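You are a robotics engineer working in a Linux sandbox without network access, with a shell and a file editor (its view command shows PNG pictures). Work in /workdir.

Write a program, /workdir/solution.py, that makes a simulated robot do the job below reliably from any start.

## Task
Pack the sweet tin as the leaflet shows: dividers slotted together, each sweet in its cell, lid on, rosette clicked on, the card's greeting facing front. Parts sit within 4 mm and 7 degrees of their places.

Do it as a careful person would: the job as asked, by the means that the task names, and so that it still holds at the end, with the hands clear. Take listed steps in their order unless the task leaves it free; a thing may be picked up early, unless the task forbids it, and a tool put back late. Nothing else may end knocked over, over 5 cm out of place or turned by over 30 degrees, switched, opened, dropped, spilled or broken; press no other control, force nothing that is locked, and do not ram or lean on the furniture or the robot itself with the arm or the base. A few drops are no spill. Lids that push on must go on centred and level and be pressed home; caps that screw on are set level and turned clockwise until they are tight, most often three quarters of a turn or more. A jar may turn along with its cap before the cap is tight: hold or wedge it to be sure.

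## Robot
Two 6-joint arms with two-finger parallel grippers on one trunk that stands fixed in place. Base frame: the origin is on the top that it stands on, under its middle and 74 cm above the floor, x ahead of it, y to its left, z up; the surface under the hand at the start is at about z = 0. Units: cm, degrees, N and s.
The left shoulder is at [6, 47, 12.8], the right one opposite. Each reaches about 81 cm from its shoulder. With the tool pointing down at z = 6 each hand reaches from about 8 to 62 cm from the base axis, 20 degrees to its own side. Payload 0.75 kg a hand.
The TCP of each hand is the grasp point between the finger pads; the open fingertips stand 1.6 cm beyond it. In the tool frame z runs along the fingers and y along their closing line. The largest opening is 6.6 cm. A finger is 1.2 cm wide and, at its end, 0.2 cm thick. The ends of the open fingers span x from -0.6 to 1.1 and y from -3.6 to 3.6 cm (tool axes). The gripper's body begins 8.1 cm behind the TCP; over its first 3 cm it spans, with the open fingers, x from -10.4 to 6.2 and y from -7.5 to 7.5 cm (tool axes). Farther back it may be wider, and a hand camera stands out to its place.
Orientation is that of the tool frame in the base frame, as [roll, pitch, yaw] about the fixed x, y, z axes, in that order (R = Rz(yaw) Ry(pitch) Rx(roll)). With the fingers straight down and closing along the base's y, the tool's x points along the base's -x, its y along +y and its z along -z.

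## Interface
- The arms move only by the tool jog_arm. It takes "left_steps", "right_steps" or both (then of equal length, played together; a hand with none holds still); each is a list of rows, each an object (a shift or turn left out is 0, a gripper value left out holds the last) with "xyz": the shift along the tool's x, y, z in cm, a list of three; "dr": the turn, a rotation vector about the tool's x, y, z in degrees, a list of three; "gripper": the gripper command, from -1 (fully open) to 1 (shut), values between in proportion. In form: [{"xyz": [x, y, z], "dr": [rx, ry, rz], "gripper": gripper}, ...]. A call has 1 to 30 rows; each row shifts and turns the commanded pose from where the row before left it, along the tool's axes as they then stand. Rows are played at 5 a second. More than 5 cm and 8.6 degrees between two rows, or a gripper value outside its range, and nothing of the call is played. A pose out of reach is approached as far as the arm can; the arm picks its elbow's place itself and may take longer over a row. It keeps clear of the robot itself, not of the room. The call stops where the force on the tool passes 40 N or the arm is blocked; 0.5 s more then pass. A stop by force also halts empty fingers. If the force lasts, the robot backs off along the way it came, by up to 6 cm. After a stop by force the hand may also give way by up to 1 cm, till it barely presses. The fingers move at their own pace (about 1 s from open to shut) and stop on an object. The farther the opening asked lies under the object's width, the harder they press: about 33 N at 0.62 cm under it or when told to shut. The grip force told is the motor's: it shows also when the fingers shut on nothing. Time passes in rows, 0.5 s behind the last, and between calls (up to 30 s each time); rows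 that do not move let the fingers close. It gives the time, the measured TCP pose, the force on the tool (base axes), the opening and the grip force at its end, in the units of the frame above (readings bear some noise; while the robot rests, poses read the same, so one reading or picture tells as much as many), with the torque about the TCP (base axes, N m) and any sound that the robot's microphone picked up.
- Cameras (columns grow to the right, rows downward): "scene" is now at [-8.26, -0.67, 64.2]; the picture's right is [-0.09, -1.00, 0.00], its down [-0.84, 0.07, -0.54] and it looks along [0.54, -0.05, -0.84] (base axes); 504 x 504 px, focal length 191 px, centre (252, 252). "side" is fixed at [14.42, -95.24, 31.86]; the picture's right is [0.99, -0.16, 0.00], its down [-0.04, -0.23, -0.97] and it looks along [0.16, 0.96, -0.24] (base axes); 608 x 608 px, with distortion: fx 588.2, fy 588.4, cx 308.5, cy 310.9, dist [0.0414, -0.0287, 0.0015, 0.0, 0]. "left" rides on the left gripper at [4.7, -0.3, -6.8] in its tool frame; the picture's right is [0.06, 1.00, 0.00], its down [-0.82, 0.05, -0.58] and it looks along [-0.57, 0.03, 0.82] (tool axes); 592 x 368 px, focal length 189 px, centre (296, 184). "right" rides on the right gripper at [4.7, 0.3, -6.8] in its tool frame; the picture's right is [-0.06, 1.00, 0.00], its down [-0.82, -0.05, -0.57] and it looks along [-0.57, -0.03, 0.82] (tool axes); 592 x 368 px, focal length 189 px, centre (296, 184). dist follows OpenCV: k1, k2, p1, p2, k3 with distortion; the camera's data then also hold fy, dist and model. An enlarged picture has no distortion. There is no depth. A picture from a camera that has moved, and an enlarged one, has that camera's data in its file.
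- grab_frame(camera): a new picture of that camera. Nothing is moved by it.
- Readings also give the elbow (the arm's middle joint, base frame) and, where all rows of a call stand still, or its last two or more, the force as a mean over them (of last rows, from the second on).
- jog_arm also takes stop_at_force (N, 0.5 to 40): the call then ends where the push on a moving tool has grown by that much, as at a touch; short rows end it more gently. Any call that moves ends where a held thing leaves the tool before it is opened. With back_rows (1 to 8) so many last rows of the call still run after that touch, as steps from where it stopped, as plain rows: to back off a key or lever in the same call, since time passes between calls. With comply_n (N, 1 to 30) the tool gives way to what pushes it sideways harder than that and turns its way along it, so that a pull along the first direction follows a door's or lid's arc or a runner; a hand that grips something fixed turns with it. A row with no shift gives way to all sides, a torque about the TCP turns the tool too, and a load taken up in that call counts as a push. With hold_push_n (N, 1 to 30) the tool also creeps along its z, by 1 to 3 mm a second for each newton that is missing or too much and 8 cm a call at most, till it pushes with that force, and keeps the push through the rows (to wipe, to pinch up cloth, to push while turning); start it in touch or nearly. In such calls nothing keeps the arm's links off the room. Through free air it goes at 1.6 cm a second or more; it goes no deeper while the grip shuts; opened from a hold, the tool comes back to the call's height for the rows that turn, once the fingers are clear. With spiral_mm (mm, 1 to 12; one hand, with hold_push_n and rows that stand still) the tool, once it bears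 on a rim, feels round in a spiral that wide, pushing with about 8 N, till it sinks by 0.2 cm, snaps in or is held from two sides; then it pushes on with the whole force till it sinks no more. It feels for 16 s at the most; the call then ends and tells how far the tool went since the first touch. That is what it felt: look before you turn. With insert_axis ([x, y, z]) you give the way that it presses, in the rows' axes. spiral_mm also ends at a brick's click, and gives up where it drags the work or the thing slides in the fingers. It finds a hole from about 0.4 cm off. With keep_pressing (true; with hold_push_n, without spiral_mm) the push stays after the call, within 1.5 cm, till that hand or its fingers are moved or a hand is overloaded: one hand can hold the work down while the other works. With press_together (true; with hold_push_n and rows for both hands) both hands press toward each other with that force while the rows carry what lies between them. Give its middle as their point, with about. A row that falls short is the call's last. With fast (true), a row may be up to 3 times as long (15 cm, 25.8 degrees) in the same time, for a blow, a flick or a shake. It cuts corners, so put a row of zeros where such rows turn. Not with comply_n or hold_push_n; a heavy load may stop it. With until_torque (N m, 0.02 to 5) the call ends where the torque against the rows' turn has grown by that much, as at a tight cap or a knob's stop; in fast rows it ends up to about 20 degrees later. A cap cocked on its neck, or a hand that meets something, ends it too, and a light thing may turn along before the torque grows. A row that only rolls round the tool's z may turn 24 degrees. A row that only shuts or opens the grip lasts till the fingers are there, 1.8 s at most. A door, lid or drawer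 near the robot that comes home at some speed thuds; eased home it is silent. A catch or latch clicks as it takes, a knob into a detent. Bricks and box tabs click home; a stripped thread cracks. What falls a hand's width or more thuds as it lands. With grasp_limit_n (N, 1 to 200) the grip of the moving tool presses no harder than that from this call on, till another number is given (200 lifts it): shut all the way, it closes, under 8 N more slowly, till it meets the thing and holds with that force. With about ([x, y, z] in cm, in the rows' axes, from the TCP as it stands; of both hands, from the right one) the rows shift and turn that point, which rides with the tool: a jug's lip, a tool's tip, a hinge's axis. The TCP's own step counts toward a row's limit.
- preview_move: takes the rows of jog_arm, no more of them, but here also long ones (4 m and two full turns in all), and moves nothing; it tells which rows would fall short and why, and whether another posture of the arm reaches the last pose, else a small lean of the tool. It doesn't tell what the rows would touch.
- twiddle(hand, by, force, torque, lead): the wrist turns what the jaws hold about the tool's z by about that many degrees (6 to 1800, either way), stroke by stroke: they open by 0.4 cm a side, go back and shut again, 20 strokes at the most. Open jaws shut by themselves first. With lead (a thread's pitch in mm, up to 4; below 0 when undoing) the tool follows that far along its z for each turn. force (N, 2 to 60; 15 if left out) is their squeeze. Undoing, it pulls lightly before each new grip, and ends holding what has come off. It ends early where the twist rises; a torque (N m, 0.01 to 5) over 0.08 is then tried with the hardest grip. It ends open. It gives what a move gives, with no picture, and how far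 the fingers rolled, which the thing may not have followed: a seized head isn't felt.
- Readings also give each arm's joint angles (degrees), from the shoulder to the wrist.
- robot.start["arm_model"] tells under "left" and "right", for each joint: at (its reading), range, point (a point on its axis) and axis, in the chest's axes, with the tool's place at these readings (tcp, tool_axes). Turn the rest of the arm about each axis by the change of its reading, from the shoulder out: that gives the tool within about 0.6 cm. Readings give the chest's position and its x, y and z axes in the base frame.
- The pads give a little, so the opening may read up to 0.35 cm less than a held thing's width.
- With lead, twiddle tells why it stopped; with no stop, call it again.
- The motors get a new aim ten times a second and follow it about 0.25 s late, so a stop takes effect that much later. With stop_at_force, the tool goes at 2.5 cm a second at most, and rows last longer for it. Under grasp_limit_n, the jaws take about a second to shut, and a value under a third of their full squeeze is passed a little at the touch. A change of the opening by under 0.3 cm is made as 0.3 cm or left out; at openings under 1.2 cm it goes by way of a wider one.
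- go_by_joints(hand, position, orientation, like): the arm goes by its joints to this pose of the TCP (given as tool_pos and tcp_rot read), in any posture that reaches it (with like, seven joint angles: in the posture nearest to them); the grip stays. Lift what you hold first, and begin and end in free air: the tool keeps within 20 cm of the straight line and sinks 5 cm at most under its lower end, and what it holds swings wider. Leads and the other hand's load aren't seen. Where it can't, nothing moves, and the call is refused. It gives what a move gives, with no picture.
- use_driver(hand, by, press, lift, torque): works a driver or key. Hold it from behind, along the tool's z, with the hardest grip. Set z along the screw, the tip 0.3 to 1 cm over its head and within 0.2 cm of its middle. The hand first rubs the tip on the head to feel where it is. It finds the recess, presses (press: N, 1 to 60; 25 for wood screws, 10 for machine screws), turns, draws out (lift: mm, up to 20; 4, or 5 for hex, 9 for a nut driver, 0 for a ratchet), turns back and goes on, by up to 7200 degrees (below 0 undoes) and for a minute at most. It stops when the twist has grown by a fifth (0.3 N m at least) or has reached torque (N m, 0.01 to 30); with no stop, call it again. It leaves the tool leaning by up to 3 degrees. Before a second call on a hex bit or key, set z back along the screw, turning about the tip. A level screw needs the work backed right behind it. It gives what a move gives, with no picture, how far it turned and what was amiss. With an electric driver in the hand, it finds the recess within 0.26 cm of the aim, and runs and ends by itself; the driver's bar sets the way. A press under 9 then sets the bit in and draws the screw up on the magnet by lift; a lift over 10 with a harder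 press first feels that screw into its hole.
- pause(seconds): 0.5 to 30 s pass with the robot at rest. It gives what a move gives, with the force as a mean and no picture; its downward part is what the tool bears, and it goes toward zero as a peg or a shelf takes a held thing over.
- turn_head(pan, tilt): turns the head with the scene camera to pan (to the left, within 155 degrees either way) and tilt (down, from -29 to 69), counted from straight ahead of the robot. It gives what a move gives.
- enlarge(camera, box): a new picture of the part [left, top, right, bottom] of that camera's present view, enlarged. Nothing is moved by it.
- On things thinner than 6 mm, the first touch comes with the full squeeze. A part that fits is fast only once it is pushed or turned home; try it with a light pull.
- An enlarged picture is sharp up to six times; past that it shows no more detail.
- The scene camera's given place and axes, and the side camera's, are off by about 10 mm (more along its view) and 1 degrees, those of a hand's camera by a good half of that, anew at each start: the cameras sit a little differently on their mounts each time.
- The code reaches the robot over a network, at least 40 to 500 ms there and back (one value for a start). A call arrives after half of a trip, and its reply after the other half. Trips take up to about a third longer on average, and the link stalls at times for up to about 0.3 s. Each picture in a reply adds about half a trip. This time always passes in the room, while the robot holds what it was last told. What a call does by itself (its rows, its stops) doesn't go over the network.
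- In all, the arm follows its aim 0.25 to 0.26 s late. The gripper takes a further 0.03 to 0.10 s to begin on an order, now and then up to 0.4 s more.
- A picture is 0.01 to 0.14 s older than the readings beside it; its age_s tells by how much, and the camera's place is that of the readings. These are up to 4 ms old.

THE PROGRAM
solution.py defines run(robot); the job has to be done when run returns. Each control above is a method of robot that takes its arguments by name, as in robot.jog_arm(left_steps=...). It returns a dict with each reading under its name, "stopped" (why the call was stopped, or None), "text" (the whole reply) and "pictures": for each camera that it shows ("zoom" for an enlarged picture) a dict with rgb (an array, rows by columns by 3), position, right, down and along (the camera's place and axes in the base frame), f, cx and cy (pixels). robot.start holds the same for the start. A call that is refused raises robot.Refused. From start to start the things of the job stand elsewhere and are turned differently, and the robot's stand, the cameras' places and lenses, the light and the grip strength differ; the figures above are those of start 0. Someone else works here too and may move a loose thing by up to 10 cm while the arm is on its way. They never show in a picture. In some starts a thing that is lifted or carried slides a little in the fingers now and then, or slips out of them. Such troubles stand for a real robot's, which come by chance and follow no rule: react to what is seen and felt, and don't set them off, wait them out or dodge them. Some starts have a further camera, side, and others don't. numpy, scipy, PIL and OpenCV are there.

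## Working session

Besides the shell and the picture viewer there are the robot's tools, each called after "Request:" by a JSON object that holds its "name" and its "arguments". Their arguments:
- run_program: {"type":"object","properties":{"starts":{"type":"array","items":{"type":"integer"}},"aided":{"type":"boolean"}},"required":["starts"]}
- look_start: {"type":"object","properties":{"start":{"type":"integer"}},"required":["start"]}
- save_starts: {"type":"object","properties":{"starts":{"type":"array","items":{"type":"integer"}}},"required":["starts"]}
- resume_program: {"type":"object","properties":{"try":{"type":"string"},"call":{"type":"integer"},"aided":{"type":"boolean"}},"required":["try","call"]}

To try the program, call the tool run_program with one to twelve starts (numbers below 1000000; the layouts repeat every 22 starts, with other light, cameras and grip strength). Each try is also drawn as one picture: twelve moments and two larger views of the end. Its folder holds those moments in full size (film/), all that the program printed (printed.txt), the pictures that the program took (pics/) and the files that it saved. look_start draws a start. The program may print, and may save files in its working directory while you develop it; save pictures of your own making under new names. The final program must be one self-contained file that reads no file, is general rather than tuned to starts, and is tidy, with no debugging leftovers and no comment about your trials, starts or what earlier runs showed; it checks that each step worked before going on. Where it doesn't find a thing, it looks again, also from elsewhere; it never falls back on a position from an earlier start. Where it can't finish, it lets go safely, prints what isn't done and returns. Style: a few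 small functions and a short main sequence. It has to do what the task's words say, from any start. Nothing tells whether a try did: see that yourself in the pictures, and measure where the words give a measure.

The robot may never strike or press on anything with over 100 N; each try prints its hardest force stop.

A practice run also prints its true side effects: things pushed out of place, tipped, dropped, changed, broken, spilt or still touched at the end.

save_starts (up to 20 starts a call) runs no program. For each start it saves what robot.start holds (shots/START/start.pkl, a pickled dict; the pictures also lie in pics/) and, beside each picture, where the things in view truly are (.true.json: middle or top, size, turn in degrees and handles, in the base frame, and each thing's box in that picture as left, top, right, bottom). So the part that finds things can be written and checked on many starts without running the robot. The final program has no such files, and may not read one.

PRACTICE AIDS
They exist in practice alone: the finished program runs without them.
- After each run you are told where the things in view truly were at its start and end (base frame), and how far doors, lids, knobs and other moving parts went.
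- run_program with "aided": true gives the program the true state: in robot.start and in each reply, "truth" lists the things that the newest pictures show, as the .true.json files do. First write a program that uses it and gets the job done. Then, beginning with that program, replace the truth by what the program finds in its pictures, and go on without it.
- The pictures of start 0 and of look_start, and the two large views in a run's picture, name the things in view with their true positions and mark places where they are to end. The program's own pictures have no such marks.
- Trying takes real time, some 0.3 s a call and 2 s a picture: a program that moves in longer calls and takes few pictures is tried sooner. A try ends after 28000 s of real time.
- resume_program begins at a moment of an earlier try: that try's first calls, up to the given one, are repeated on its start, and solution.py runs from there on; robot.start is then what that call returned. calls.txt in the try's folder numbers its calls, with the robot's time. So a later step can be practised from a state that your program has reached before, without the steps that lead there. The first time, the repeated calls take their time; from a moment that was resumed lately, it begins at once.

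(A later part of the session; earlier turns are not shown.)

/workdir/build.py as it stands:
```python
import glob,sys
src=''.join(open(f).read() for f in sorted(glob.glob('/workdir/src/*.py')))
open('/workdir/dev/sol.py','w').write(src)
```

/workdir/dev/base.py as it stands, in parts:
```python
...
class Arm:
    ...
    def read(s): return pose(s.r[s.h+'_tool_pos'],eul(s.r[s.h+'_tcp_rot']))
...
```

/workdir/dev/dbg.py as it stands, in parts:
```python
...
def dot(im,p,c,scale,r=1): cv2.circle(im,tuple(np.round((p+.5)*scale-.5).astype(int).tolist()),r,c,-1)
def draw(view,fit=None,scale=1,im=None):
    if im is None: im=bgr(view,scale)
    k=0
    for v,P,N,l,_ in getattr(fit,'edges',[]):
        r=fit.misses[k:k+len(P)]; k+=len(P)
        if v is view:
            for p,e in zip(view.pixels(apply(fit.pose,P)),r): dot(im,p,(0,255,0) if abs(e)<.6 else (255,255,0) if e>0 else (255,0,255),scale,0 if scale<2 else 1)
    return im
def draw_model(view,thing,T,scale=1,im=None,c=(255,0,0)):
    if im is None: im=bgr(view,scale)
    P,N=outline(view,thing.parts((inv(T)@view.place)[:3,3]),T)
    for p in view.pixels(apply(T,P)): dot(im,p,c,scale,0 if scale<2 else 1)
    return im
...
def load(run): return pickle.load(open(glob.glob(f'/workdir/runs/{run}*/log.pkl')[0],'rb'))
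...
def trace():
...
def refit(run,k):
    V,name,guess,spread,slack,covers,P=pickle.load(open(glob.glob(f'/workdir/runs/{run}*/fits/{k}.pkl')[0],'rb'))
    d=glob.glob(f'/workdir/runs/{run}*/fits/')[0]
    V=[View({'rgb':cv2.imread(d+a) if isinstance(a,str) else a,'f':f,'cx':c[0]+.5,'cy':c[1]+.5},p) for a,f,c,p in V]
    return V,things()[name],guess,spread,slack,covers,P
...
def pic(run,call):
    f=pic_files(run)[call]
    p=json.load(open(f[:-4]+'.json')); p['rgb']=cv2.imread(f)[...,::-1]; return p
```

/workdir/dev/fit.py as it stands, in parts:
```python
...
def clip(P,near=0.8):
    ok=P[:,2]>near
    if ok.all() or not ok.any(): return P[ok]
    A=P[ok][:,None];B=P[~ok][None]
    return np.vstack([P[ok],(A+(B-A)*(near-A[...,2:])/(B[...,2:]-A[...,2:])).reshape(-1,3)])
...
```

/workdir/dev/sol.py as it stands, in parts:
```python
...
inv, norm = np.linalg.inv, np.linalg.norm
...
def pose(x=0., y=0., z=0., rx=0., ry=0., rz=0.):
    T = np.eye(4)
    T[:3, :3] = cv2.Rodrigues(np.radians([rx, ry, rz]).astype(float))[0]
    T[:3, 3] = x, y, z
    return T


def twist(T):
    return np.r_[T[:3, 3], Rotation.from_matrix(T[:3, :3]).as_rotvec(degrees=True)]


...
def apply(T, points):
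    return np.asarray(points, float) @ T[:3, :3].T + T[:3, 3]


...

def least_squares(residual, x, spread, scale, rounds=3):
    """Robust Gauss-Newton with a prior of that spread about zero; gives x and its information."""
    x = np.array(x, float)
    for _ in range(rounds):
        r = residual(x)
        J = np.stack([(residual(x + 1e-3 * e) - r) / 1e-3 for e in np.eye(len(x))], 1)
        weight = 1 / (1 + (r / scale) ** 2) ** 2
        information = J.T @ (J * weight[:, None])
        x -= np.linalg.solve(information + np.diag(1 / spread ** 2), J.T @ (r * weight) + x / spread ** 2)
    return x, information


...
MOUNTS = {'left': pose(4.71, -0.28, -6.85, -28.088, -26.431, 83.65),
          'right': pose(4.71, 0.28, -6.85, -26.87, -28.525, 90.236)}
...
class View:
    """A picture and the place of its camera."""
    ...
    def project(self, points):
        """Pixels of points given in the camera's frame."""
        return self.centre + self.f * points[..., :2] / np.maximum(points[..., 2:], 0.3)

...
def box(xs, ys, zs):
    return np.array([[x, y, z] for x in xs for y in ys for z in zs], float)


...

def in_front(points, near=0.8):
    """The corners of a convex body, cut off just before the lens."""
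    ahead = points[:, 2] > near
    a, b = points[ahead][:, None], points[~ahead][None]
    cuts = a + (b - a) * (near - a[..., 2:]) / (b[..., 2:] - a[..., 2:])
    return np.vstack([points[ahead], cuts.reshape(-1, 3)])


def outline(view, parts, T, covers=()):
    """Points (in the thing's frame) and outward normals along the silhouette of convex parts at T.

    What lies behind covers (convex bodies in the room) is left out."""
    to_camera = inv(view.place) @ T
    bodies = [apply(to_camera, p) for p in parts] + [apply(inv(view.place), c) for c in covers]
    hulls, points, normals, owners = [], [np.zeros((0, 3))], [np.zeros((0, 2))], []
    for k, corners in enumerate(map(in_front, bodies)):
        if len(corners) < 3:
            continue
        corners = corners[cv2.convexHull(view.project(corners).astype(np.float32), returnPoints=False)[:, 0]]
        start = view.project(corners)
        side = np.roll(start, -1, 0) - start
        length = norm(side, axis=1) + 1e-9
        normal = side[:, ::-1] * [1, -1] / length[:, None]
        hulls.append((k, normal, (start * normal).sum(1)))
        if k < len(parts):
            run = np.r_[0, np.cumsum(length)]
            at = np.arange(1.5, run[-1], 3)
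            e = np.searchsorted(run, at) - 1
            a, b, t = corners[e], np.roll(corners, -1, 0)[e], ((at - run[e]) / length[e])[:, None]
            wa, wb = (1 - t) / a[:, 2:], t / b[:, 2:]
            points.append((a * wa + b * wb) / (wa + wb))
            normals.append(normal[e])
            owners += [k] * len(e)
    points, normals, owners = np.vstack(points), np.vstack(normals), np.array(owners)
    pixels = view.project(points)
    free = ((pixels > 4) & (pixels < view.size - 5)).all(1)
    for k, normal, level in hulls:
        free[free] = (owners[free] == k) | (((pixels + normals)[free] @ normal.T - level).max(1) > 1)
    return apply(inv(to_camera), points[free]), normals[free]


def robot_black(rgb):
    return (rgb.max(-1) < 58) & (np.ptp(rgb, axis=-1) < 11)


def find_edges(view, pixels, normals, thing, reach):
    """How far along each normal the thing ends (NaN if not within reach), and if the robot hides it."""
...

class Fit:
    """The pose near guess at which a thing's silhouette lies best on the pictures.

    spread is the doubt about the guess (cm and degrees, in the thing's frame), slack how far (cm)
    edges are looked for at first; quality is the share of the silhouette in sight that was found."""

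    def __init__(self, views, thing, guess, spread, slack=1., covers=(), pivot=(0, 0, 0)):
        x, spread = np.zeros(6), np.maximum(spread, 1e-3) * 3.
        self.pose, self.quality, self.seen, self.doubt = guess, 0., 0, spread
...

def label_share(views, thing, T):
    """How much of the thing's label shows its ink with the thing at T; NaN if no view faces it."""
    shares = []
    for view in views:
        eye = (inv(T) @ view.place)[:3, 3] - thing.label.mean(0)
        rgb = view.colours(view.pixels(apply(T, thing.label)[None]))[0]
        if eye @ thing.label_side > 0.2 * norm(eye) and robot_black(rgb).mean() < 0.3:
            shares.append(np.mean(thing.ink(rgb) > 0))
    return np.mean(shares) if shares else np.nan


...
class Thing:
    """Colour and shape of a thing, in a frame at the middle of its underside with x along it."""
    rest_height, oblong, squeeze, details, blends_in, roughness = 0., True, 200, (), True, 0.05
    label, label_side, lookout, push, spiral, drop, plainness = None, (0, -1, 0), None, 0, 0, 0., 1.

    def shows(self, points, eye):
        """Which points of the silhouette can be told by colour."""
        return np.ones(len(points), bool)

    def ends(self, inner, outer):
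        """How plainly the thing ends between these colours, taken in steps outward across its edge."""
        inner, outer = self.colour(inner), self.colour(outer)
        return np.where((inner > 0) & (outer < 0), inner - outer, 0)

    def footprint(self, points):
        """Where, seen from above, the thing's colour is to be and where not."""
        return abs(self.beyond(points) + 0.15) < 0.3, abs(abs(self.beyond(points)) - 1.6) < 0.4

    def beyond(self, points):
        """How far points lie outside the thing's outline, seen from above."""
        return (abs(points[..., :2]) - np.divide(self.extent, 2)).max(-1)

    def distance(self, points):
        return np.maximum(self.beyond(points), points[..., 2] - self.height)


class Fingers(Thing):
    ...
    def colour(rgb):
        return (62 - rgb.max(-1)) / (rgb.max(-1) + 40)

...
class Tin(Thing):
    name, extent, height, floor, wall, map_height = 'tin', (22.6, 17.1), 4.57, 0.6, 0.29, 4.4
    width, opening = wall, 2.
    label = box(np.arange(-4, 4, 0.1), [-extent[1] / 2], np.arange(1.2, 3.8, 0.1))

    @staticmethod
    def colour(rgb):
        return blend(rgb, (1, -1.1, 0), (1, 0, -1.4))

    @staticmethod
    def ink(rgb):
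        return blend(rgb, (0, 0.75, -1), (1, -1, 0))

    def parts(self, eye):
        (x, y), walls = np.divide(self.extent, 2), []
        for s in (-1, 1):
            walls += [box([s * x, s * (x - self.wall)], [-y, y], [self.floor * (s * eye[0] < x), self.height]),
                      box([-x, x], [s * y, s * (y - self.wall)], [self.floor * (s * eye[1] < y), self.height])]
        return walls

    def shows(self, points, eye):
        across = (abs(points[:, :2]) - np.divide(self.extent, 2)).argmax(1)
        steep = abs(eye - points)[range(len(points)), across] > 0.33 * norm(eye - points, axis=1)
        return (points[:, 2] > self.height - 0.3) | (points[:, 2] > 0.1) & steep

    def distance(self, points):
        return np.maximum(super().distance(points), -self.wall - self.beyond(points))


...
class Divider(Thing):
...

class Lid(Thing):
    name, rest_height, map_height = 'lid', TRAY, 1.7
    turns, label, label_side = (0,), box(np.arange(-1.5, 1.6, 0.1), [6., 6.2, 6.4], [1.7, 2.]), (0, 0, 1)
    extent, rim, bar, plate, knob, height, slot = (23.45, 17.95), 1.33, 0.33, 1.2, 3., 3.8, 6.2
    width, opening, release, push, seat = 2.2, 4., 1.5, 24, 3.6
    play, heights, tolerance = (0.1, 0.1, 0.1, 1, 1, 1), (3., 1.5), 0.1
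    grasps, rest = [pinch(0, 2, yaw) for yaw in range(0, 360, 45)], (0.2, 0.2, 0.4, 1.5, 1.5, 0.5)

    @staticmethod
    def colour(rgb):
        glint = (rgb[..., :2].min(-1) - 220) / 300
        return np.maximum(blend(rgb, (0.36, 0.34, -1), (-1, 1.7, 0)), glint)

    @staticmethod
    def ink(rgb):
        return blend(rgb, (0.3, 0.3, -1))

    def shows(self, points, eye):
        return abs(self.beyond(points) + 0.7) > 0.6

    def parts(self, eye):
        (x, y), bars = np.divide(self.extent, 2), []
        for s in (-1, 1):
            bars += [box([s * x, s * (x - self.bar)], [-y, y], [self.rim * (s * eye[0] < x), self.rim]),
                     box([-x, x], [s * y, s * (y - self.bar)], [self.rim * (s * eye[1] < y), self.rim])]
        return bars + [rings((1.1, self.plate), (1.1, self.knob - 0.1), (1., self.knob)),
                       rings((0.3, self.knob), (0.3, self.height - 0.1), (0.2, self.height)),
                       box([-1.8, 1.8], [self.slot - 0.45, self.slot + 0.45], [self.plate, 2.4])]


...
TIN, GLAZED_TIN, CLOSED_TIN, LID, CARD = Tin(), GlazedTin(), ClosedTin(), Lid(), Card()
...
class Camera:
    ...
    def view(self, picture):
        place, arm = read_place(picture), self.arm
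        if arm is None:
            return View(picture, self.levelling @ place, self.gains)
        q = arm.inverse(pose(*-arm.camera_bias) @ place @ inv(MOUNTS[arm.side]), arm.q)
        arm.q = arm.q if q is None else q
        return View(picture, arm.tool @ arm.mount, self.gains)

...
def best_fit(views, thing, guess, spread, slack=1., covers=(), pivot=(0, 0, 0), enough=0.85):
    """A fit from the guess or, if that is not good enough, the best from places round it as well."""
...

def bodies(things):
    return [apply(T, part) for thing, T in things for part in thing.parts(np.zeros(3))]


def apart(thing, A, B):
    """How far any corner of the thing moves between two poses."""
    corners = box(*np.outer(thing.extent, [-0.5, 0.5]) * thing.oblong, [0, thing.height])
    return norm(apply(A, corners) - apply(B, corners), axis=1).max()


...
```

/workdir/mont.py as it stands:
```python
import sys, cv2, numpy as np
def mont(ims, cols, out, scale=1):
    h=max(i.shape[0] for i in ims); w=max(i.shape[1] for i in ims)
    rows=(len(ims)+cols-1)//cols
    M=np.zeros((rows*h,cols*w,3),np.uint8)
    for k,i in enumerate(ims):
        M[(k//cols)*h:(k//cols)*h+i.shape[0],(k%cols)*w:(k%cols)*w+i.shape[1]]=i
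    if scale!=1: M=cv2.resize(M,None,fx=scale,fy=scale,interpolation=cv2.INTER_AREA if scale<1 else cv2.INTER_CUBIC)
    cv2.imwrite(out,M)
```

View /workdir/v/a.png

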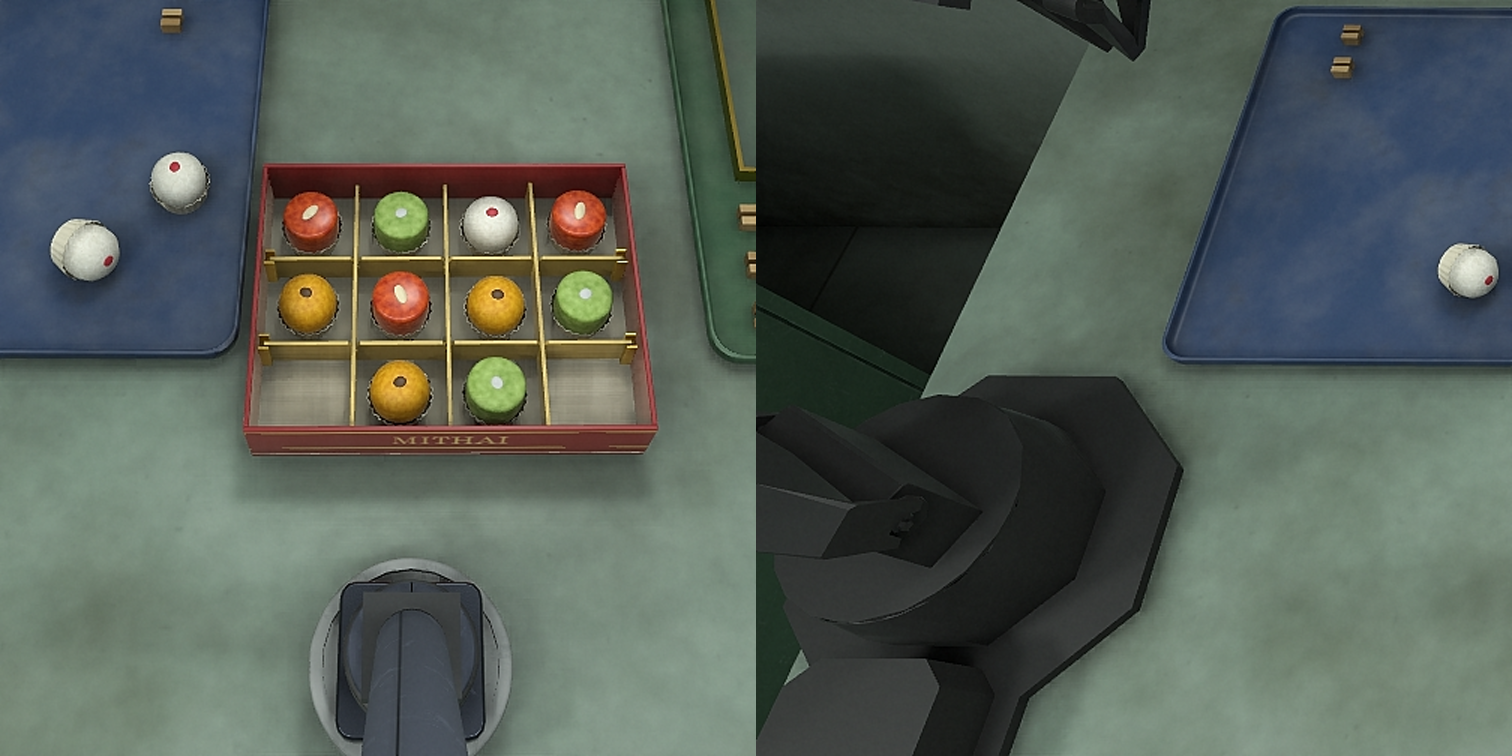

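```bash
cd /workdir && cp dev/sol.py dev/sol034.py
python - <<'E'
import re
p='src/a_geometry.py'; s=open(p).read()
s=s.replace('''def least_squares(residual, x, spread, scale, rounds=3):''','''def least_squares(residual, x, spread, scale, weights=1.):''')
s=s.replace('''    for _ in range(rounds):
        r = residual(x)''','''    for _ in range(3):
        r = residual(x)''')
s=s.replace("weight = 1 / (1 + (r / scale) ** 2) ** 2","weight = weights / (1 + (r / scale) ** 2) ** 2")
open(p,'w').write(s)

p='src/c_vision.py'; s=open(p).read()
a=s.index('def outline('); b=s.index('def robot_black')
s=s[:a]+'''def outline(view, parts, T, covers=()):
    """Points (in the thing's frame) along the silhouette of convex parts at T, their outward normals,
    and the number of the straight edge of each. What lies over covers (convex bodies) is left out."""
    to_camera = inv(view.place) @ T
    bodies = [apply(to_camera, p) for p in parts] + [apply(inv(view.place), c) for c in covers]
    hulls, points, normals, edges = [], [np.zeros((0, 3))], [np.zeros((0, 2))], [np.zeros(0, int)]
    for k, corners in enumerate(map(in_front, bodies)):
        if len(corners) < 3:
            continue
        corners = corners[cv2.convexHull(view.project(corners).astype(np.float32), returnPoints=False)[:, 0]]
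        start = view.project(corners)
        side = np.roll(start, -1, 0) - start
        length = norm(side, axis=1) + 1e-9
        normal = side[:, ::-1] * [1, -1] / length[:, None]
        hulls.append((k, normal, (start * normal).sum(1)))
        if k < len(parts):
            run = np.r_[0, np.cumsum(length)]
            at = np.arange(1.5, run[-1], 3)
            e = np.searchsorted(run, at) - 1
            a, b, t = corners[e], np.roll(corners, -1, 0)[e], ((at - run[e]) / length[e])[:, None]
            wa, wb = (1 - t) / a[:, 2:], t / b[:, 2:]
            points.append((a * wa + b * wb) / (wa + wb))
            normals.append(normal[e])
            edges.append(1000 * k + e)
    points, normals, edges = np.vstack(points), np.vstack(normals), np.concatenate(edges)
    pixels = view.project(points)
    free = ((pixels > 4) & (pixels < view.size - 5)).all(1)
    for k, normal, level in hulls:
        free[free] = (edges[free] // 1000 == k) | (((pixels + normals)[free] @ normal.T - level).max(1) > 1)
    return apply(inv(to_camera), points[free]), normals[free], edges[free]


'''+s[b:]
a=s.index('class Fit:'); b=s.index('def label_share')
s=s[:a]+'''class Trace:
    """A thing's silhouette at T in one picture, and where edges are found up to slack cm from it.

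    The points of a long straight edge err alike, so they share the weight of a few."""

    def __init__(self, view, thing, T, covers, slack):
        eye = (inv(T) @ view.place)[:3, 3]
        points, normals, edges = outline(view, thing.parts(eye), T, covers)
        used = thing.shows(points, eye)
        points, normals, edges = points[used], normals[used], edges[used]
        reach = np.clip(round(max(slack, thing.roughness) * view.f / norm(eye)), 2, 80)
        pixels, offset, hidden = view.pixels(apply(T, points)), np.zeros(0), np.zeros(0, bool)
        if used.any():
            offset, hidden = find_edges(view, pixels, normals, thing, reach)
        weights = 1 / np.hypot(1, np.bincount(edges, ~hidden)[edges] / 10)
        found = np.isfinite(offset)
        self.view, self.scale, self.seen, self.weight = view, reach / 2, (~hidden).sum(), weights[~hidden].sum()
        self.points, self.normals, self.weights = points[found], normals[found], weights[found]
        self.levels = ((pixels * normals).sum(1) + offset)[found]

    def misses(self, T):
        return ((self.view.pixels(apply(T, self.points)) * self.normals).sum(1) - self.levels) / self.scale


class Fit:
    """The pose near guess at which a thing's silhouette lies best on the pictures.

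    spread is the doubt about the guess (cm and degrees, in the thing's frame), slack how far (cm)
    edges are looked for at first; quality is the share of the silhouette in sight that was found."""

    def __init__(self, views, thing, guess, spread, slack=1., covers=(), pivot=(0, 0, 0)):
        x, spread, members = np.zeros(6), np.maximum(spread, 1e-3) * 3., (thing, *thing.fittings)
        self.pose, self.quality, self.seen, self.doubt = guess, 0., 0, spread

        def moved(x):
            return guess @ pose(*pivot) @ pose(*x) @ inv(pose(*pivot))

        def misses(x):
            T = moved(x)
            return np.concatenate([trace.misses(T) for trace in traces])

        for share in (1, 1, 0.7, 0.4, 0.2, 0.1, 0, 0):
            traces = []
            for member in members:
                rest = [*covers, *bodies((other, self.pose) for other in members if other is not member)]
                traces += [Trace(view, member, self.pose, rest, share * slack) for view in views]
            weights, self.seen = np.concatenate([t.weights for t in traces]), sum(t.seen for t in traces)
            if len(weights) < 8:
                return
            x, information = least_squares(misses, x, spread, 1., weights)
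            self.pose = moved(x)
        self.traces = traces  #D
        self.quality = weights[abs(misses(x)) < 1.3].sum() / sum(t.weight for t in traces) / thing.plainness
        self.doubt = np.sqrt(np.diag(inv(information + np.diag(1 / spread ** 2))))


'''+s[b:]
s=s.replace('''def in_front(points''','''def bodies(things):
    """The convex bodies, in the room, of things at their poses."""
    return [apply(T, part) for thing, T in things for part in thing.parts(np.zeros(3))]


def in_front(points''')
open(p,'w').write(s)

p='src/e_cameras.py'; s=open(p).read()
open(p,'w').write(s)
p='src/f_bench.py'; s=open(p).read()
s=s.replace('''def bodies(things):
    return [apply(T, part) for thing, T in things for part in thing.parts(np.zeros(3))]


''','')
open(p,'w').write(s)

p='src/d_things.py'; s=open(p).read()
s=s.replace("label, label_side, lookout, push, spiral, drop, plainness = None, (0, -1, 0), None, 0, 0, 0., 1.","label, label_side, lookout, push, spiral, drop, plainness = None, (0, -1, 0), None, 0, 0, 0., 1.\n    fittings = ()")
s=s.replace('''        return (62 - rgb.max(-1)) / (rgb.max(-1) + 40)''','''        return np.minimum(62 - rgb.max(-1), 3 * (15 - np.ptp(rgb, axis=-1))) / (rgb.max(-1) + 40)''')
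s=s.replace('''    label = box(np.arange(-4, 4, 0.1), [-extent[1] / 2], np.arange(1.2, 3.8, 0.1))

''','''    label = box(np.arange(-4, 4, 0.1), [-extent[1] / 2], np.arange(1.2, 3.8, 0.1))

    def __init__(self, *fittings):
        self.fittings = fittings

''')
s=s.replace('''class Lid(Thing):''','''class Grid(Thing):
    """The dividers that stand in the tin, known by their top edges."""
    colour = staticmethod(Divider.colour)

    def __init__(self, packed):
        self.bodies = bodies(entry for entry in packed if isinstance(entry[0], Divider))

    def parts(self, eye):
        return self.bodies

    def shows(self, points, eye):
        return points[:, 2] > Tin.floor + Divider.height - 0.05


class Lid(Thing):''')
open(p,'w').write(s)

p='dev/dbg.py'; s=open(p).read()
a=s.index("    k=0\n    for v,P,N,l,_ in getattr(fit,'edges'"); b=s.index("    return im\ndef draw_model")
s=s[:a]+'''    for t in getattr(fit,'traces',[]):
        if t.view is view:
            for p,e in zip(view.pixels(apply(fit.pose,t.points)),t.misses(fit.pose)): dot(im,p,(0,255,0) if abs(e)<.6 else (255,255,0) if e>0 else (255,0,255),scale,0 if scale<2 else 1)
'''+s[b:]
s=s.replace("    P,N=outline(view,thing.parts((inv(T)@view.place)[:3,3]),T)\n","    P=np.vstack([outline(view,m.parts((inv(T)@view.place)[:3,3]),T)[0] for m in (thing,*thing.fittings)])\n")
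open(p,'w').write(s)
E
python build.py; cat > t21.py <<'E'
import sys; sys.path.insert(0,'dev')
from dbg import *
ims=[]
for r in ['034_start18','034_start0','034_start3','034_start13']:
    log=load(r)
    for side in('left','right'):
        k=[i for i,l in enumerate(log) if l[0]=='grab_frame' and l[1]['camera']==side][0]
        op=log[k-1][2][side+'_grip_width']
        V=[View(pic(r,c),MOUNTS[side]) for c in(k,k+1)]
        F=Fingers(op)
        f=best_fit(V,F,np.eye(4),(0.5, 0.5, 0.5, 0.12, 0.12, 0.12), 1.1, enough=1)
        print(r,side,op,round(f.quality,2),twist(inv(f.pose)),f.doubt)
        # other pictures
        ks=[i for i,l in enumerate(log) if l[0]=='grab_frame' and l[1]['camera']==side][1:8]
        for k in ks[::2]:
            op=[l[2][side+'_grip_width'] for l in log[:k] if side+'_grip_width' in l[2]][-1]
            if op<4: continue
            f=Fit([View(pic(r,k),MOUNTS[side])],Fingers(op),np.eye(4),(0.5, 0.5, 0.5, 0.12, 0.12, 0.12), 1.1)
            print('       ',op,round(f.quality,2),twist(inv(f.pose)))
E
python t21.py
```

```text
034_start18 left 4.29 0.75 [ 0.25 -0.19 -0.39 -0.51  0.41  0.7 ] [0.02 0.01 0.04 0.25 0.23 0.21]
        6.6 0.93 [ 0.07 -0.26  0.1  -0.22  0.17  0.19]
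        6.6 0.97 [ 0.07 -0.26  0.11 -0.24  0.19  0.22]
        6.6 0.97 [ 0.07 -0.26  0.11 -0.18  0.19  0.19]
034_start18 right 4.29 0.93 [-0.88 -0.68  0.45  0.08  0.48 -0.07] [0.01 0.01 0.02 0.21 0.19 0.14]
        6.6 0.99 [-0.88 -0.68  0.46  0.08  0.32 -0.1 ]
        6.6 0.91 [-0.88 -0.69  0.45  0.03  0.23 -0.13]
        6.57 0.89 [-0.89 -0.68  0.47  0.01  0.29 -0.1 ]
034_start0 left 4.3 1.0 [ 1.11 -0.1   0.   -0.15 -0.04 -0.07] [0.01 0.01 0.02 0.23 0.22 0.24]
        6.6 1.0 [ 1.1  -0.1   0.04 -0.02  0.03 -0.1 ]
        6.6 0.95 [ 1.1  -0.09  0.03 -0.06  0.02 -0.01]
        6.6 1.0 [ 1.1  -0.09  0.03 -0.02  0.04 -0.05]
034_start0 right 4.3 1.0 [ 0.28  0.71  0.19  0.3   0.12 -0.38] [0.01 0.01 0.02 0.22 0.2  0.2 ]
        6.6 0.97 [ 0.27  0.71  0.21  0.28  0.05 -0.41]
        6.6 0.87 [ 0.28  0.7   0.21  0.28  0.04 -0.46]
        6.6 0.98 [ 0.27  0.72  0.22  0.26  0.02 -0.33]
034_start3 left 4.29 0.96 [ 0.3   0.25  0.47  0.19 -0.06 -0.36] [0.01 0.01 0.02 0.22 0.2  0.2 ]
        6.59 1.0 [ 0.3   0.25  0.48  0.17 -0.01 -0.32]
        6.59 0.96 [ 0.3   0.25  0.49  0.2  -0.06 -0.29]
        4.29 0.98 [ 0.32  0.25  0.44  0.2  -0.01 -0.3 ]
034_start3 right 4.29 0.98 [-0.44 -0.36  0.46 -0.08  0.51 -0.  ] [0.01 0.01 0.02 0.22 0.18 0.16]
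        4.29 0.95 [-0.44 -0.36  0.47 -0.05  0.25  0.01]
        6.59 0.95 [-0.45 -0.36  0.48 -0.04  0.24  0.03]
        6.59 0.98 [-0.45 -0.35  0.48 -0.02  0.34  0.04]
        6.59 1.0 [-0.45 -0.36  0.47 -0.03  0.3   0.  ]
034_start13 left 4.29 0.88 [-0.43 -0.02  1.12 -0.01 -0.01 -0.14] [0.01 0.01 0.02 0.22 0.17 0.17]
        6.6 0.96 [-0.43 -0.02  1.13  0.    0.01 -0.06]
        6.6 0.97 [-0.43 -0.02  1.13  0.03 -0.   -0.06]
        6.6 0.97 [-0.43 -0.02  1.13  0.04  0.02 -0.1 ]
034_start13 right 4.29 0.98 [-0.17 -0.15 -0.46  0.1  -0.23 -0.06] [0.01 0.01 0.02 0.23 0.2  0.17]
        6.6 0.97 [-0.16 -0.14 -0.47  0.01 -0.07 -0.1 ]
        6.6 0.97 [-0.16 -0.15 -0.47  0.07 -0.11 -0.17]
        6.6 0.98 [-0.16 -0.13 -0.46  0.09 -0.1  -0.04]
```

```bash
cd /workdir && grep -c "class Trace" dev/sol.py && grep -c "class Grid" dev/sol.py && cat > t22.py <<'E'
import sys; sys.path.insert(0,'dev')
from dbg import *
import re, sol034, time
class G(Grid):
    def __init__(s,b): s.bodies=b
def split(a,held_first=True):
    V,th,g,sp,sl,cv,pv=a
    div=[c for c in cv[1:] if len(c)==16]; rest=[cv[0]]+[c for c in cv[1:] if len(c)!=16] if cv else []
    return V,Tin(G([apply(inv(g),c) for c in div])),g,sp,sl,rest,pv
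if __name__=='__main__':
  for r in sys.argv[1:]:
    L=open(f'runs/{r}/printed.txt').read().split('\n')
    ks=[int(l.split()[0][1:]) for l,m in zip(L,L[1:]) if re.match(r'  #\d+ tin q',l) and re.match(r'  #\d+ (?!scene|tin)',m)]
    rng=np.random.default_rng(0); Q=[];B=[]
    for k in ks:
        a=refit(r,k)
        if a[3][0]!=0.3: continue
        s=split(a); t0=time.time(); f=Fit(*s); dt=time.time()-t0
        old=sol034.Fit(a[0],sol034.TIN,*a[2:]); Q.append((f.quality,old.quality,*twist(inv(a[2])@f.pose),*twist(inv(a[2])@old.pose)))
        if k%4==0:
            d=np.zeros(3); d[rng.integers(2)]=rng.uniform(2,8)*rng.choice([-1,1]); P=pose(*d)
            g=Fit(s[0],s[1],s[2]@P,s[3],s[4],[s[5][0]]+[apply(s[2]@P@inv(s[2]),c) for c in s[5][1:]]); B.append(g.quality)
        if f.quality<.7 or r=='034_start3' and 66<k<88: print(k,'q%.2f old %.2f'%(f.quality,old.quality),twist(inv(a[2])@f.pose),twist(inv(a[2])@old.pose),f.doubt)
    Q=np.array(Q); print(r,len(Q),'min q',Q[:,0].min().round(2),'new sd',Q[:,2:8].std(0),'mean',Q[:,2:8].mean(0),'\n   old sd',Q[:,8:].std(0),Q[:,8:].mean(0),'moved q',np.sort(B)[::-1][:8],round(dt,2))
E
python t22.py 034_start3 034_start0 034_start18
```

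```text
1
1
69 q0.85 old 0.92 [-0.01 -0.01  0.03 -0.67 -0.4  -0.17] [-0.   -0.02  0.03 -0.72 -0.38 -0.17] [0.04 0.02 0.02 0.23 0.28 0.11]
71 q0.89 old 0.93 [-0.02 -0.04  0.05 -0.68 -0.32  0.05] [-0.02 -0.04  0.04 -0.68 -0.38  0.07] [0.04 0.02 0.02 0.21 0.23 0.11]
73 q0.95 old 0.97 [-0.09 -0.11 -0.05 -0.82 -0.11 -0.19] [-0.09 -0.12 -0.06 -0.49 -0.1  -0.14] [0.01 0.02 0.02 0.17 0.1  0.12]
78 q0.91 old 0.94 [ 0.12  0.11  0.05 -0.47 -0.09  0.06] [ 0.34  0.12  0.06 -0.34  1.31  0.15] [0.02 0.02 0.01 0.16 0.14 0.12]
80 q0.92 old 0.92 [-0.23 -0.01  0.04 -0.51 -0.04 -0.07] [-0.    0.    0.04 -0.35  1.34 -0.01] [0.02 0.01 0.01 0.15 0.14 0.12]
82 q0.88 old 0.95 [-0.25  0.01  0.07 -0.54 -0.04 -0.07] [ 0.    0.03  0.06 -0.35  1.18 -0.01] [0.02 0.01 0.01 0.14 0.11 0.11]
84 q0.89 old 0.94 [-0.27 -0.04  0.05 -0.56 -0.05 -0.1 ] [-0.02 -0.03  0.05 -0.36  1.18 -0.02] [0.02 0.01 0.01 0.14 0.11 0.1 ]
86 q0.96 old 0.98 [-0.3  -0.06 -0.03 -1.22 -0.01 -0.24] [-0.39 -0.11 -0.03 -0.49 -0.06 -0.09] [0.01 0.01 0.01 0.14 0.12 0.12]
109 q0.49 old 0.78 [ 0.11 -0.04  0.19  0.37 -0.63 -0.16] [ 0.11 -0.07  0.17  0.18 -0.62 -0.15] [0.08 0.04 0.02 0.23 0.19 0.26]
126 q0.67 old 0.82 [ 0.28 -0.38  0.3   0.44 -0.49 -0.19] [ 0.39 -0.3   0.24  0.64 -0.59 -0.26] [0.03 0.04 0.02 0.22 0.14 0.19]
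128 q0.58 old 0.80 [ 0.03 -0.1   0.29  0.32 -0.3   0.26] [ 0.02  0.01  0.25  0.73 -0.76 -0.1 ] [0.07 0.04 0.02 0.21 0.21 0.27]
134 q0.66 old 0.85 [ 0.34 -0.37  0.28  0.37 -0.45 -0.13] [ 0.4  -0.28  0.22  0.6  -0.71 -0.34] [0.04 0.03 0.01 0.21 0.15 0.23]
034_start3 37 min q 0.49 new sd [0.17 0.18 0.1  0.46 0.25 0.17] mean [-0.02 -0.06  0.09 -0.13 -0.17 -0.08] 
   old sd [0.16 0.16 0.09 0.54 0.66 0.17] [ 0.06 -0.05  0.08  0.01  0.07 -0.07] moved q [0.89 0.62 0.48 0.43 0.3  0.28] 0.08
169 q0.61 old 0.69 [ 0.05  0.08 -0.01 -0.47  0.13  0.42] [ 0.03  0.06 -0.   -0.3   0.18  0.24] [0.02 0.02 0.02 0.2  0.17 0.17]
171 q0.70 old 0.95 [-0.03  0.   -0.12 -0.68 -0.33 -0.08] [-0.05 -0.02 -0.04 -0.18 -0.01 -0.23] [0.02 0.02 0.03 0.28 0.21 0.18]
182 q0.62 old 0.81 [-0.05  0.04 -0.17 -0.57  0.82 -0.64] [-0.01 -0.04 -0.   -0.11  0.62 -0.05] [0.02 0.03 0.04 0.38 0.21 0.15]
307 q0.69 old 0.72 [ 0.05 -0.04  0.05 -0.88  0.07 -0.16] [-0.02  0.03 -0.13  0.06  0.13 -0.01] [0.02 0.03 0.04 0.31 0.3  0.18]
312 q0.54 old 0.64 [ 0.07  0.03  0.07 -0.31 -0.12 -0.02] [ 0.02  0.05 -0.14  0.11 -0.2   0.04] [0.04 0.03 0.04 0.38 0.54 0.17]
347 q0.68 old 0.72 [ 0.06 -0.04  0.06 -0.92  0.17 -0.1 ] [ 0.    0.03 -0.12  0.08  0.15  0.04] [0.03 0.03 0.03 0.32 0.33 0.19]
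034_start0 94 min q 0.54 new sd [0.09 0.06 0.08 0.48 0.38 0.2 ] mean [-0.    0.    0.01 -0.2   0.22 -0.01] 
   old sd [0.07 0.06 0.08 0.49 0.44 0.17] [ 0.    0.   -0.03  0.17  0.33 -0.01] moved q [0.81 0.78 0.7  0.56 0.56 0.45 0.42 0.41] 0.11
034_start18 40 min q 0.71 new sd [0.07 0.1  0.06 0.51 0.41 0.2 ] mean [ 0.02  0.01  0.04 -0.21  0.16  0.05] 
   old sd [0.07 0.1  0.06 0.66 0.44 0.13] [-0.   -0.    0.05  0.02  0.12  0.  ] moved q [0.55 0.49 0.43 0.34 0.26 0.24 0.  ] 0.17
```

```bash
cd /workdir && python - <<'E'
p='src/c_vision.py'; s=open(p).read()
s=s.replace('''        weights = 1 / np.hypot(1, np.bincount(edges, ~hidden)[edges] / 10)
        found = np.isfinite(offset)
        self.view, self.scale, self.seen, self.weight = view, reach / 2, (~hidden).sum(), weights[~hidden].sum()
        self.points, self.normals, self.weights = points[found], normals[found], weights[found]
''','''        moves = [abs(((view.pixels(apply(T, points + step)) - pixels) * normals).sum(1)) for step in np.eye(3)[:2] / 10]
        weights = np.eye(2)[np.argmax(moves, 0)] / np.hypot(1, np.bincount(edges, ~hidden)[edges] / 10)[:, None]
        found = np.isfinite(offset)
        self.view, self.scale, self.seen, self.weight = view, reach / 2, (~hidden).sum(), weights[~hidden].sum(0)
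        self.points, self.normals, self.weights = points[found], normals[found], weights[found]
''')
s=s.replace('''    The points of a long straight edge err alike, so they share the weight of a few."""''','''    The points of a long straight edge err alike, so they share the weight of a few; weights have one
    column for the edges that tell the thing's x and one for its y."""''')
s=s.replace('''quality is the share of the silhouette in sight that was found."""''','''quality is the share of the silhouette in sight that was found,
    and weakest that share for the worse of the x and y directions."""''')
s=s.replace("self.pose, self.quality, self.seen, self.doubt = guess, 0., 0, spread","self.pose, self.quality, self.weakest, self.seen, self.doubt = guess, 0., 0., 0, spread")
s=s.replace("least_squares(misses, x, spread, 1., weights)","least_squares(misses, x, spread, 1., weights.sum(1))")
s=s.replace('''        self.quality = weights[abs(misses(x)) < 1.3].sum() / sum(t.weight for t in traces) / thing.plainness
''','''        found, in_sight = weights[abs(misses(x)) < 1.3].sum(0), sum(t.weight for t in traces)
        self.quality, self.weakest = found.sum() / in_sight.sum() / thing.plainness, min(found / (in_sight + 2))
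''')
open(p,'w').write(s)
s=open('t22.py').read()
s=s.replace("if k%4==0:","if k%2==0:").replace("B.append(g.quality)","B.append((round(g.weakest,2),round(g.quality,2),round(norm(d),1)) if apart(TIN,g.pose,f.pose)>.6 else (0,0,0))")
s=s.replace("Q.append((f.quality,","Q.append((f.weakest,").replace("f.quality<.7 or r=='034_start3' and 66<k<88","f.weakest<.5").replace("%(f.quality,old.quality)","%(f.weakest,f.quality)").replace("np.sort(B)[::-1][:8]","np.array(sorted(B)[::-1][:8]).tolist()")
open('t22.py','w').write(s)
E
python build.py; python t22.py 034_start3 034_start0 034_start18
```

```text
105 q0.47 old 0.73 [-0.17  0.14  0.15  0.25 -0.11  0.41] [-0.14  0.06  0.08 -0.55 -0.14  0.43] [0.02 0.02 0.01 0.17 0.12 0.14]
107 q0.49 old 0.71 [-0.    0.11  0.18  0.46 -0.21 -0.12] [ 0.03  0.01  0.11 -0.41 -0.22 -0.06] [0.03 0.02 0.01 0.19 0.12 0.21]
109 q0.43 old 0.49 [ 0.11 -0.04  0.19  0.37 -0.63 -0.16] [ 0.11 -0.07  0.17  0.18 -0.62 -0.15] [0.08 0.04 0.02 0.23 0.19 0.26]
126 q0.50 old 0.67 [ 0.28 -0.38  0.3   0.44 -0.49 -0.19] [ 0.39 -0.3   0.24  0.64 -0.59 -0.26] [0.03 0.04 0.02 0.22 0.14 0.19]
034_start3 37 min q 0.43 new sd [0.17 0.18 0.1  0.46 0.25 0.17] mean [-0.02 -0.06  0.09 -0.13 -0.17 -0.08] 
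   old sd [0.16 0.16 0.09 0.54 0.66 0.17] [ 0.06 -0.05  0.08  0.01  0.07 -0.07] moved q [[0.25, 0.31, 5.7], [0.21, 0.44, 6.9], [0.17, 0.43, 6.4], [0.17, 0.42, 7.1], [0.16, 0.34, 5.6], [0.13, 0.48, 7.2], [0.02, 0.3, 2.2], [0.01, 0.23, 6.9]] 0.13
35 q0.45 old 0.73 [-0.04  0.03  0.02  0.31  0.4  -0.04] [-0.05  0.01  0.02  0.67  0.55 -0.03] [0.03 0.04 0.02 0.55 0.19 0.2 ]
37 q0.48 old 0.75 [0.03 0.02 0.04 0.33 0.35 0.04] [ 0.01 -0.01  0.04  0.75  0.49 -0.02] [0.03 0.04 0.02 0.54 0.19 0.2 ]
39 q0.49 old 0.73 [0.03 0.01 0.06 0.32 0.33 0.03] [ 0.03 -0.01  0.05  0.65  0.45 -0.01] [0.02 0.03 0.02 0.51 0.19 0.15]
47 q0.47 old 0.75 [-0.    0.04  0.05  0.52  0.37 -0.  ] [-0.02  0.01  0.05  1.02  0.54 -0.02] [0.03 0.04 0.02 0.53 0.19 0.2 ]
49 q0.49 old 0.75 [ 0.02 -0.01  0.06  0.23  0.36  0.01] [ 0.01 -0.03  0.05  0.64  0.49 -0.03] [0.02 0.03 0.02 0.51 0.19 0.15]
72 q0.48 old 0.74 [ 0.02  0.06  0.07  0.05  0.32 -0.09] [ 0.01  0.04  0.06  0.45  0.46 -0.09] [0.02 0.04 0.02 0.51 0.19 0.15]
169 q0.42 old 0.61 [ 0.05  0.08 -0.01 -0.47  0.13  0.42] [ 0.03  0.06 -0.   -0.3   0.18  0.24] [0.02 0.02 0.02 0.2  0.17 0.17]
312 q0.49 old 0.54 [ 0.07  0.03  0.07 -0.31 -0.12 -0.02] [ 0.02  0.05 -0.14  0.11 -0.2   0.04] [0.04 0.03 0.04 0.38 0.54 0.17]
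034_start0 94 min q 0.42 new sd [0.09 0.06 0.08 0.48 0.38 0.2 ] mean [-0.    0.    0.01 -0.2   0.22 -0.01] 
   old sd [0.07 0.06 0.08 0.49 0.44 0.17] [ 0.    0.   -0.03  0.17  0.33 -0.01] moved q [[0.44, 0.77, 5.7], [0.44, 0.76, 5.2], [0.34, 0.42, 6.7], [0.32, 0.39, 5.6], [0.27, 0.38, 4.2], [0.23, 0.49, 4.3], [0.21, 0.45, 5.2], [0.21, 0.42, 5.4]] 0.15
034_start18 40 min q 0.54 new sd [0.07 0.1  0.06 0.51 0.41 0.2 ] mean [ 0.02  0.01  0.04 -0.21  0.16  0.05] 
   old sd [0.07 0.1  0.06 0.66 0.44 0.13] [-0.   -0.    0.05  0.02  0.12  0.  ] moved q [[0.61, 0.84, 6.4], [0.41, 0.52, 5.7], [0.27, 0.35, 6.0], [0.17, 0.46, 6.9], [0.17, 0.42, 7.1], [0.03, 0.36, 6.9], [0.03, 0.36, 5.6], [0.03, 0.36, 2.2]] 0.18
```

```bash
cd /workdir && cat > t21.py <<'E'
import sys; sys.path.insert(0,'dev')
from dbg import *
for r,ks in (('034_start0',range(36,60,2)),('034_start3',[79,81,83,85]),('034_start3',[92,94,96,98,100])):
  a0=refit(r,ks[0]); rel0=inv(a0[0][0].place)@a0[2]
  for play in ((0.3, 0.03, 0.02, 0.1, .3, 0.2),):
    rel=rel0
    for k in ks:
        V,th,g,sp,sl,cv,pv=refit(r,k)
        f=Fit(V,th,V[0].place@rel,play,.8,cv,a0[6]); rel=inv(V[0].place)@f.pose
        print(k,'q%.2f w%.2f'%(f.quality,f.weakest),twist(inv(rel0)@rel),f.doubt)
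  print()
E
python t21.py
```

```text
36 q0.86 w0.66 [ 0.05 -0.   -0.01 -0.05  0.09 -0.06] [0.01 0.   0.06 0.15 0.19 0.02]
38 q0.79 w0.37 [ 0.06 -0.    0.02 -0.1  -0.16 -0.07] [0.02 0.   0.06 0.15 0.63 0.03]
40 q0.78 w0.58 [ 0.05  0.02 -0.02 -0.11  0.09 -0.02] [0.01 0.01 0.06 0.16 0.2  0.03]
42 q0.88 w0.82 [ 0.06 -0.01 -0.02 -0.22  0.03 -0.16] [0.01 0.   0.06 0.15 0.19 0.03]
44 q0.74 w0.69 [ 0.05  0.   -0.02 -0.21  0.01 -0.04] [0.01 0.   0.06 0.15 0.18 0.03]
46 q0.82 w0.78 [ 0.05 -0.   -0.03 -0.19  0.05  0.01] [0.01 0.01 0.06 0.16 0.19 0.03]
48 q0.73 w0.18 [-0.04  0.01 -0.   -0.11 -0.21 -0.08] [0.02 0.01 0.06 0.15 0.62 0.03]
50 q0.80 w0.54 [ 0.05  0.   -0.04 -0.14  0.01 -0.06] [0.01 0.   0.06 0.16 0.2  0.03]
52 q0.81 w0.74 [ 0.06  0.01 -0.04 -0.18 -0.01 -0.04] [0.01 0.01 0.06 0.16 0.19 0.03]
54 q0.69 w0.18 [-0.09 -0.   -0.02 -0.1  -0.16 -0.09] [0.02 0.01 0.06 0.16 0.21 0.03]
56 q0.68 w0.38 [-0.08 -0.    0.08 -0.12 -0.91 -0.09] [0.02 0.01 0.06 0.16 0.2  0.03]
58 q0.80 w0.77 [ 0.07  0.    0.01 -0.2  -0.38 -0.03] [0.01 0.   0.06 0.15 0.19 0.03]

79 q1.00 w0.87 [-0.01 -0.06 -0.03 -0.05  0.27 -0.23] [0.   0.   0.05 0.1  0.25 0.02]
81 q1.00 w0.86 [-0.   -0.07 -0.03 -0.06  0.18 -0.23] [0.   0.   0.05 0.1  0.25 0.02]
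83 q0.93 w0.75 [ 0.15 -0.07 -0.07 -0.1   0.44 -0.24] [0.01 0.   0.05 0.1  0.28 0.03]
85 q0.94 w0.78 [ 0.09 -0.07 -0.07 -0.1   0.28 -0.22] [0.01 0.   0.05 0.11 0.28 0.03]

92 q0.98 w0.80 [-0.02 -0.06 -0.02 -0.12  0.21 -0.22] [0.   0.   0.05 0.1  0.27 0.02]
94 q0.98 w0.86 [-0.02 -0.06 -0.02 -0.11  0.21 -0.22] [0.   0.   0.05 0.1  0.26 0.02]
96 q0.90 w0.61 [ 0.11 -0.06 -0.05 -0.21  0.43 -0.2 ] [0.01 0.   0.05 0.11 0.28 0.03]
98 q0.60 w0.49 [ 0.12 -0.06 -0.05 -0.26  0.28 -0.19] [0.01 0.   0.05 0.22 0.28 0.03]
100 q0.93 w0.74 [ 0.1  -0.06 -0.07 -0.23  0.26 -0.23] [0.01 0.   0.05 0.11 0.28 0.03]
```

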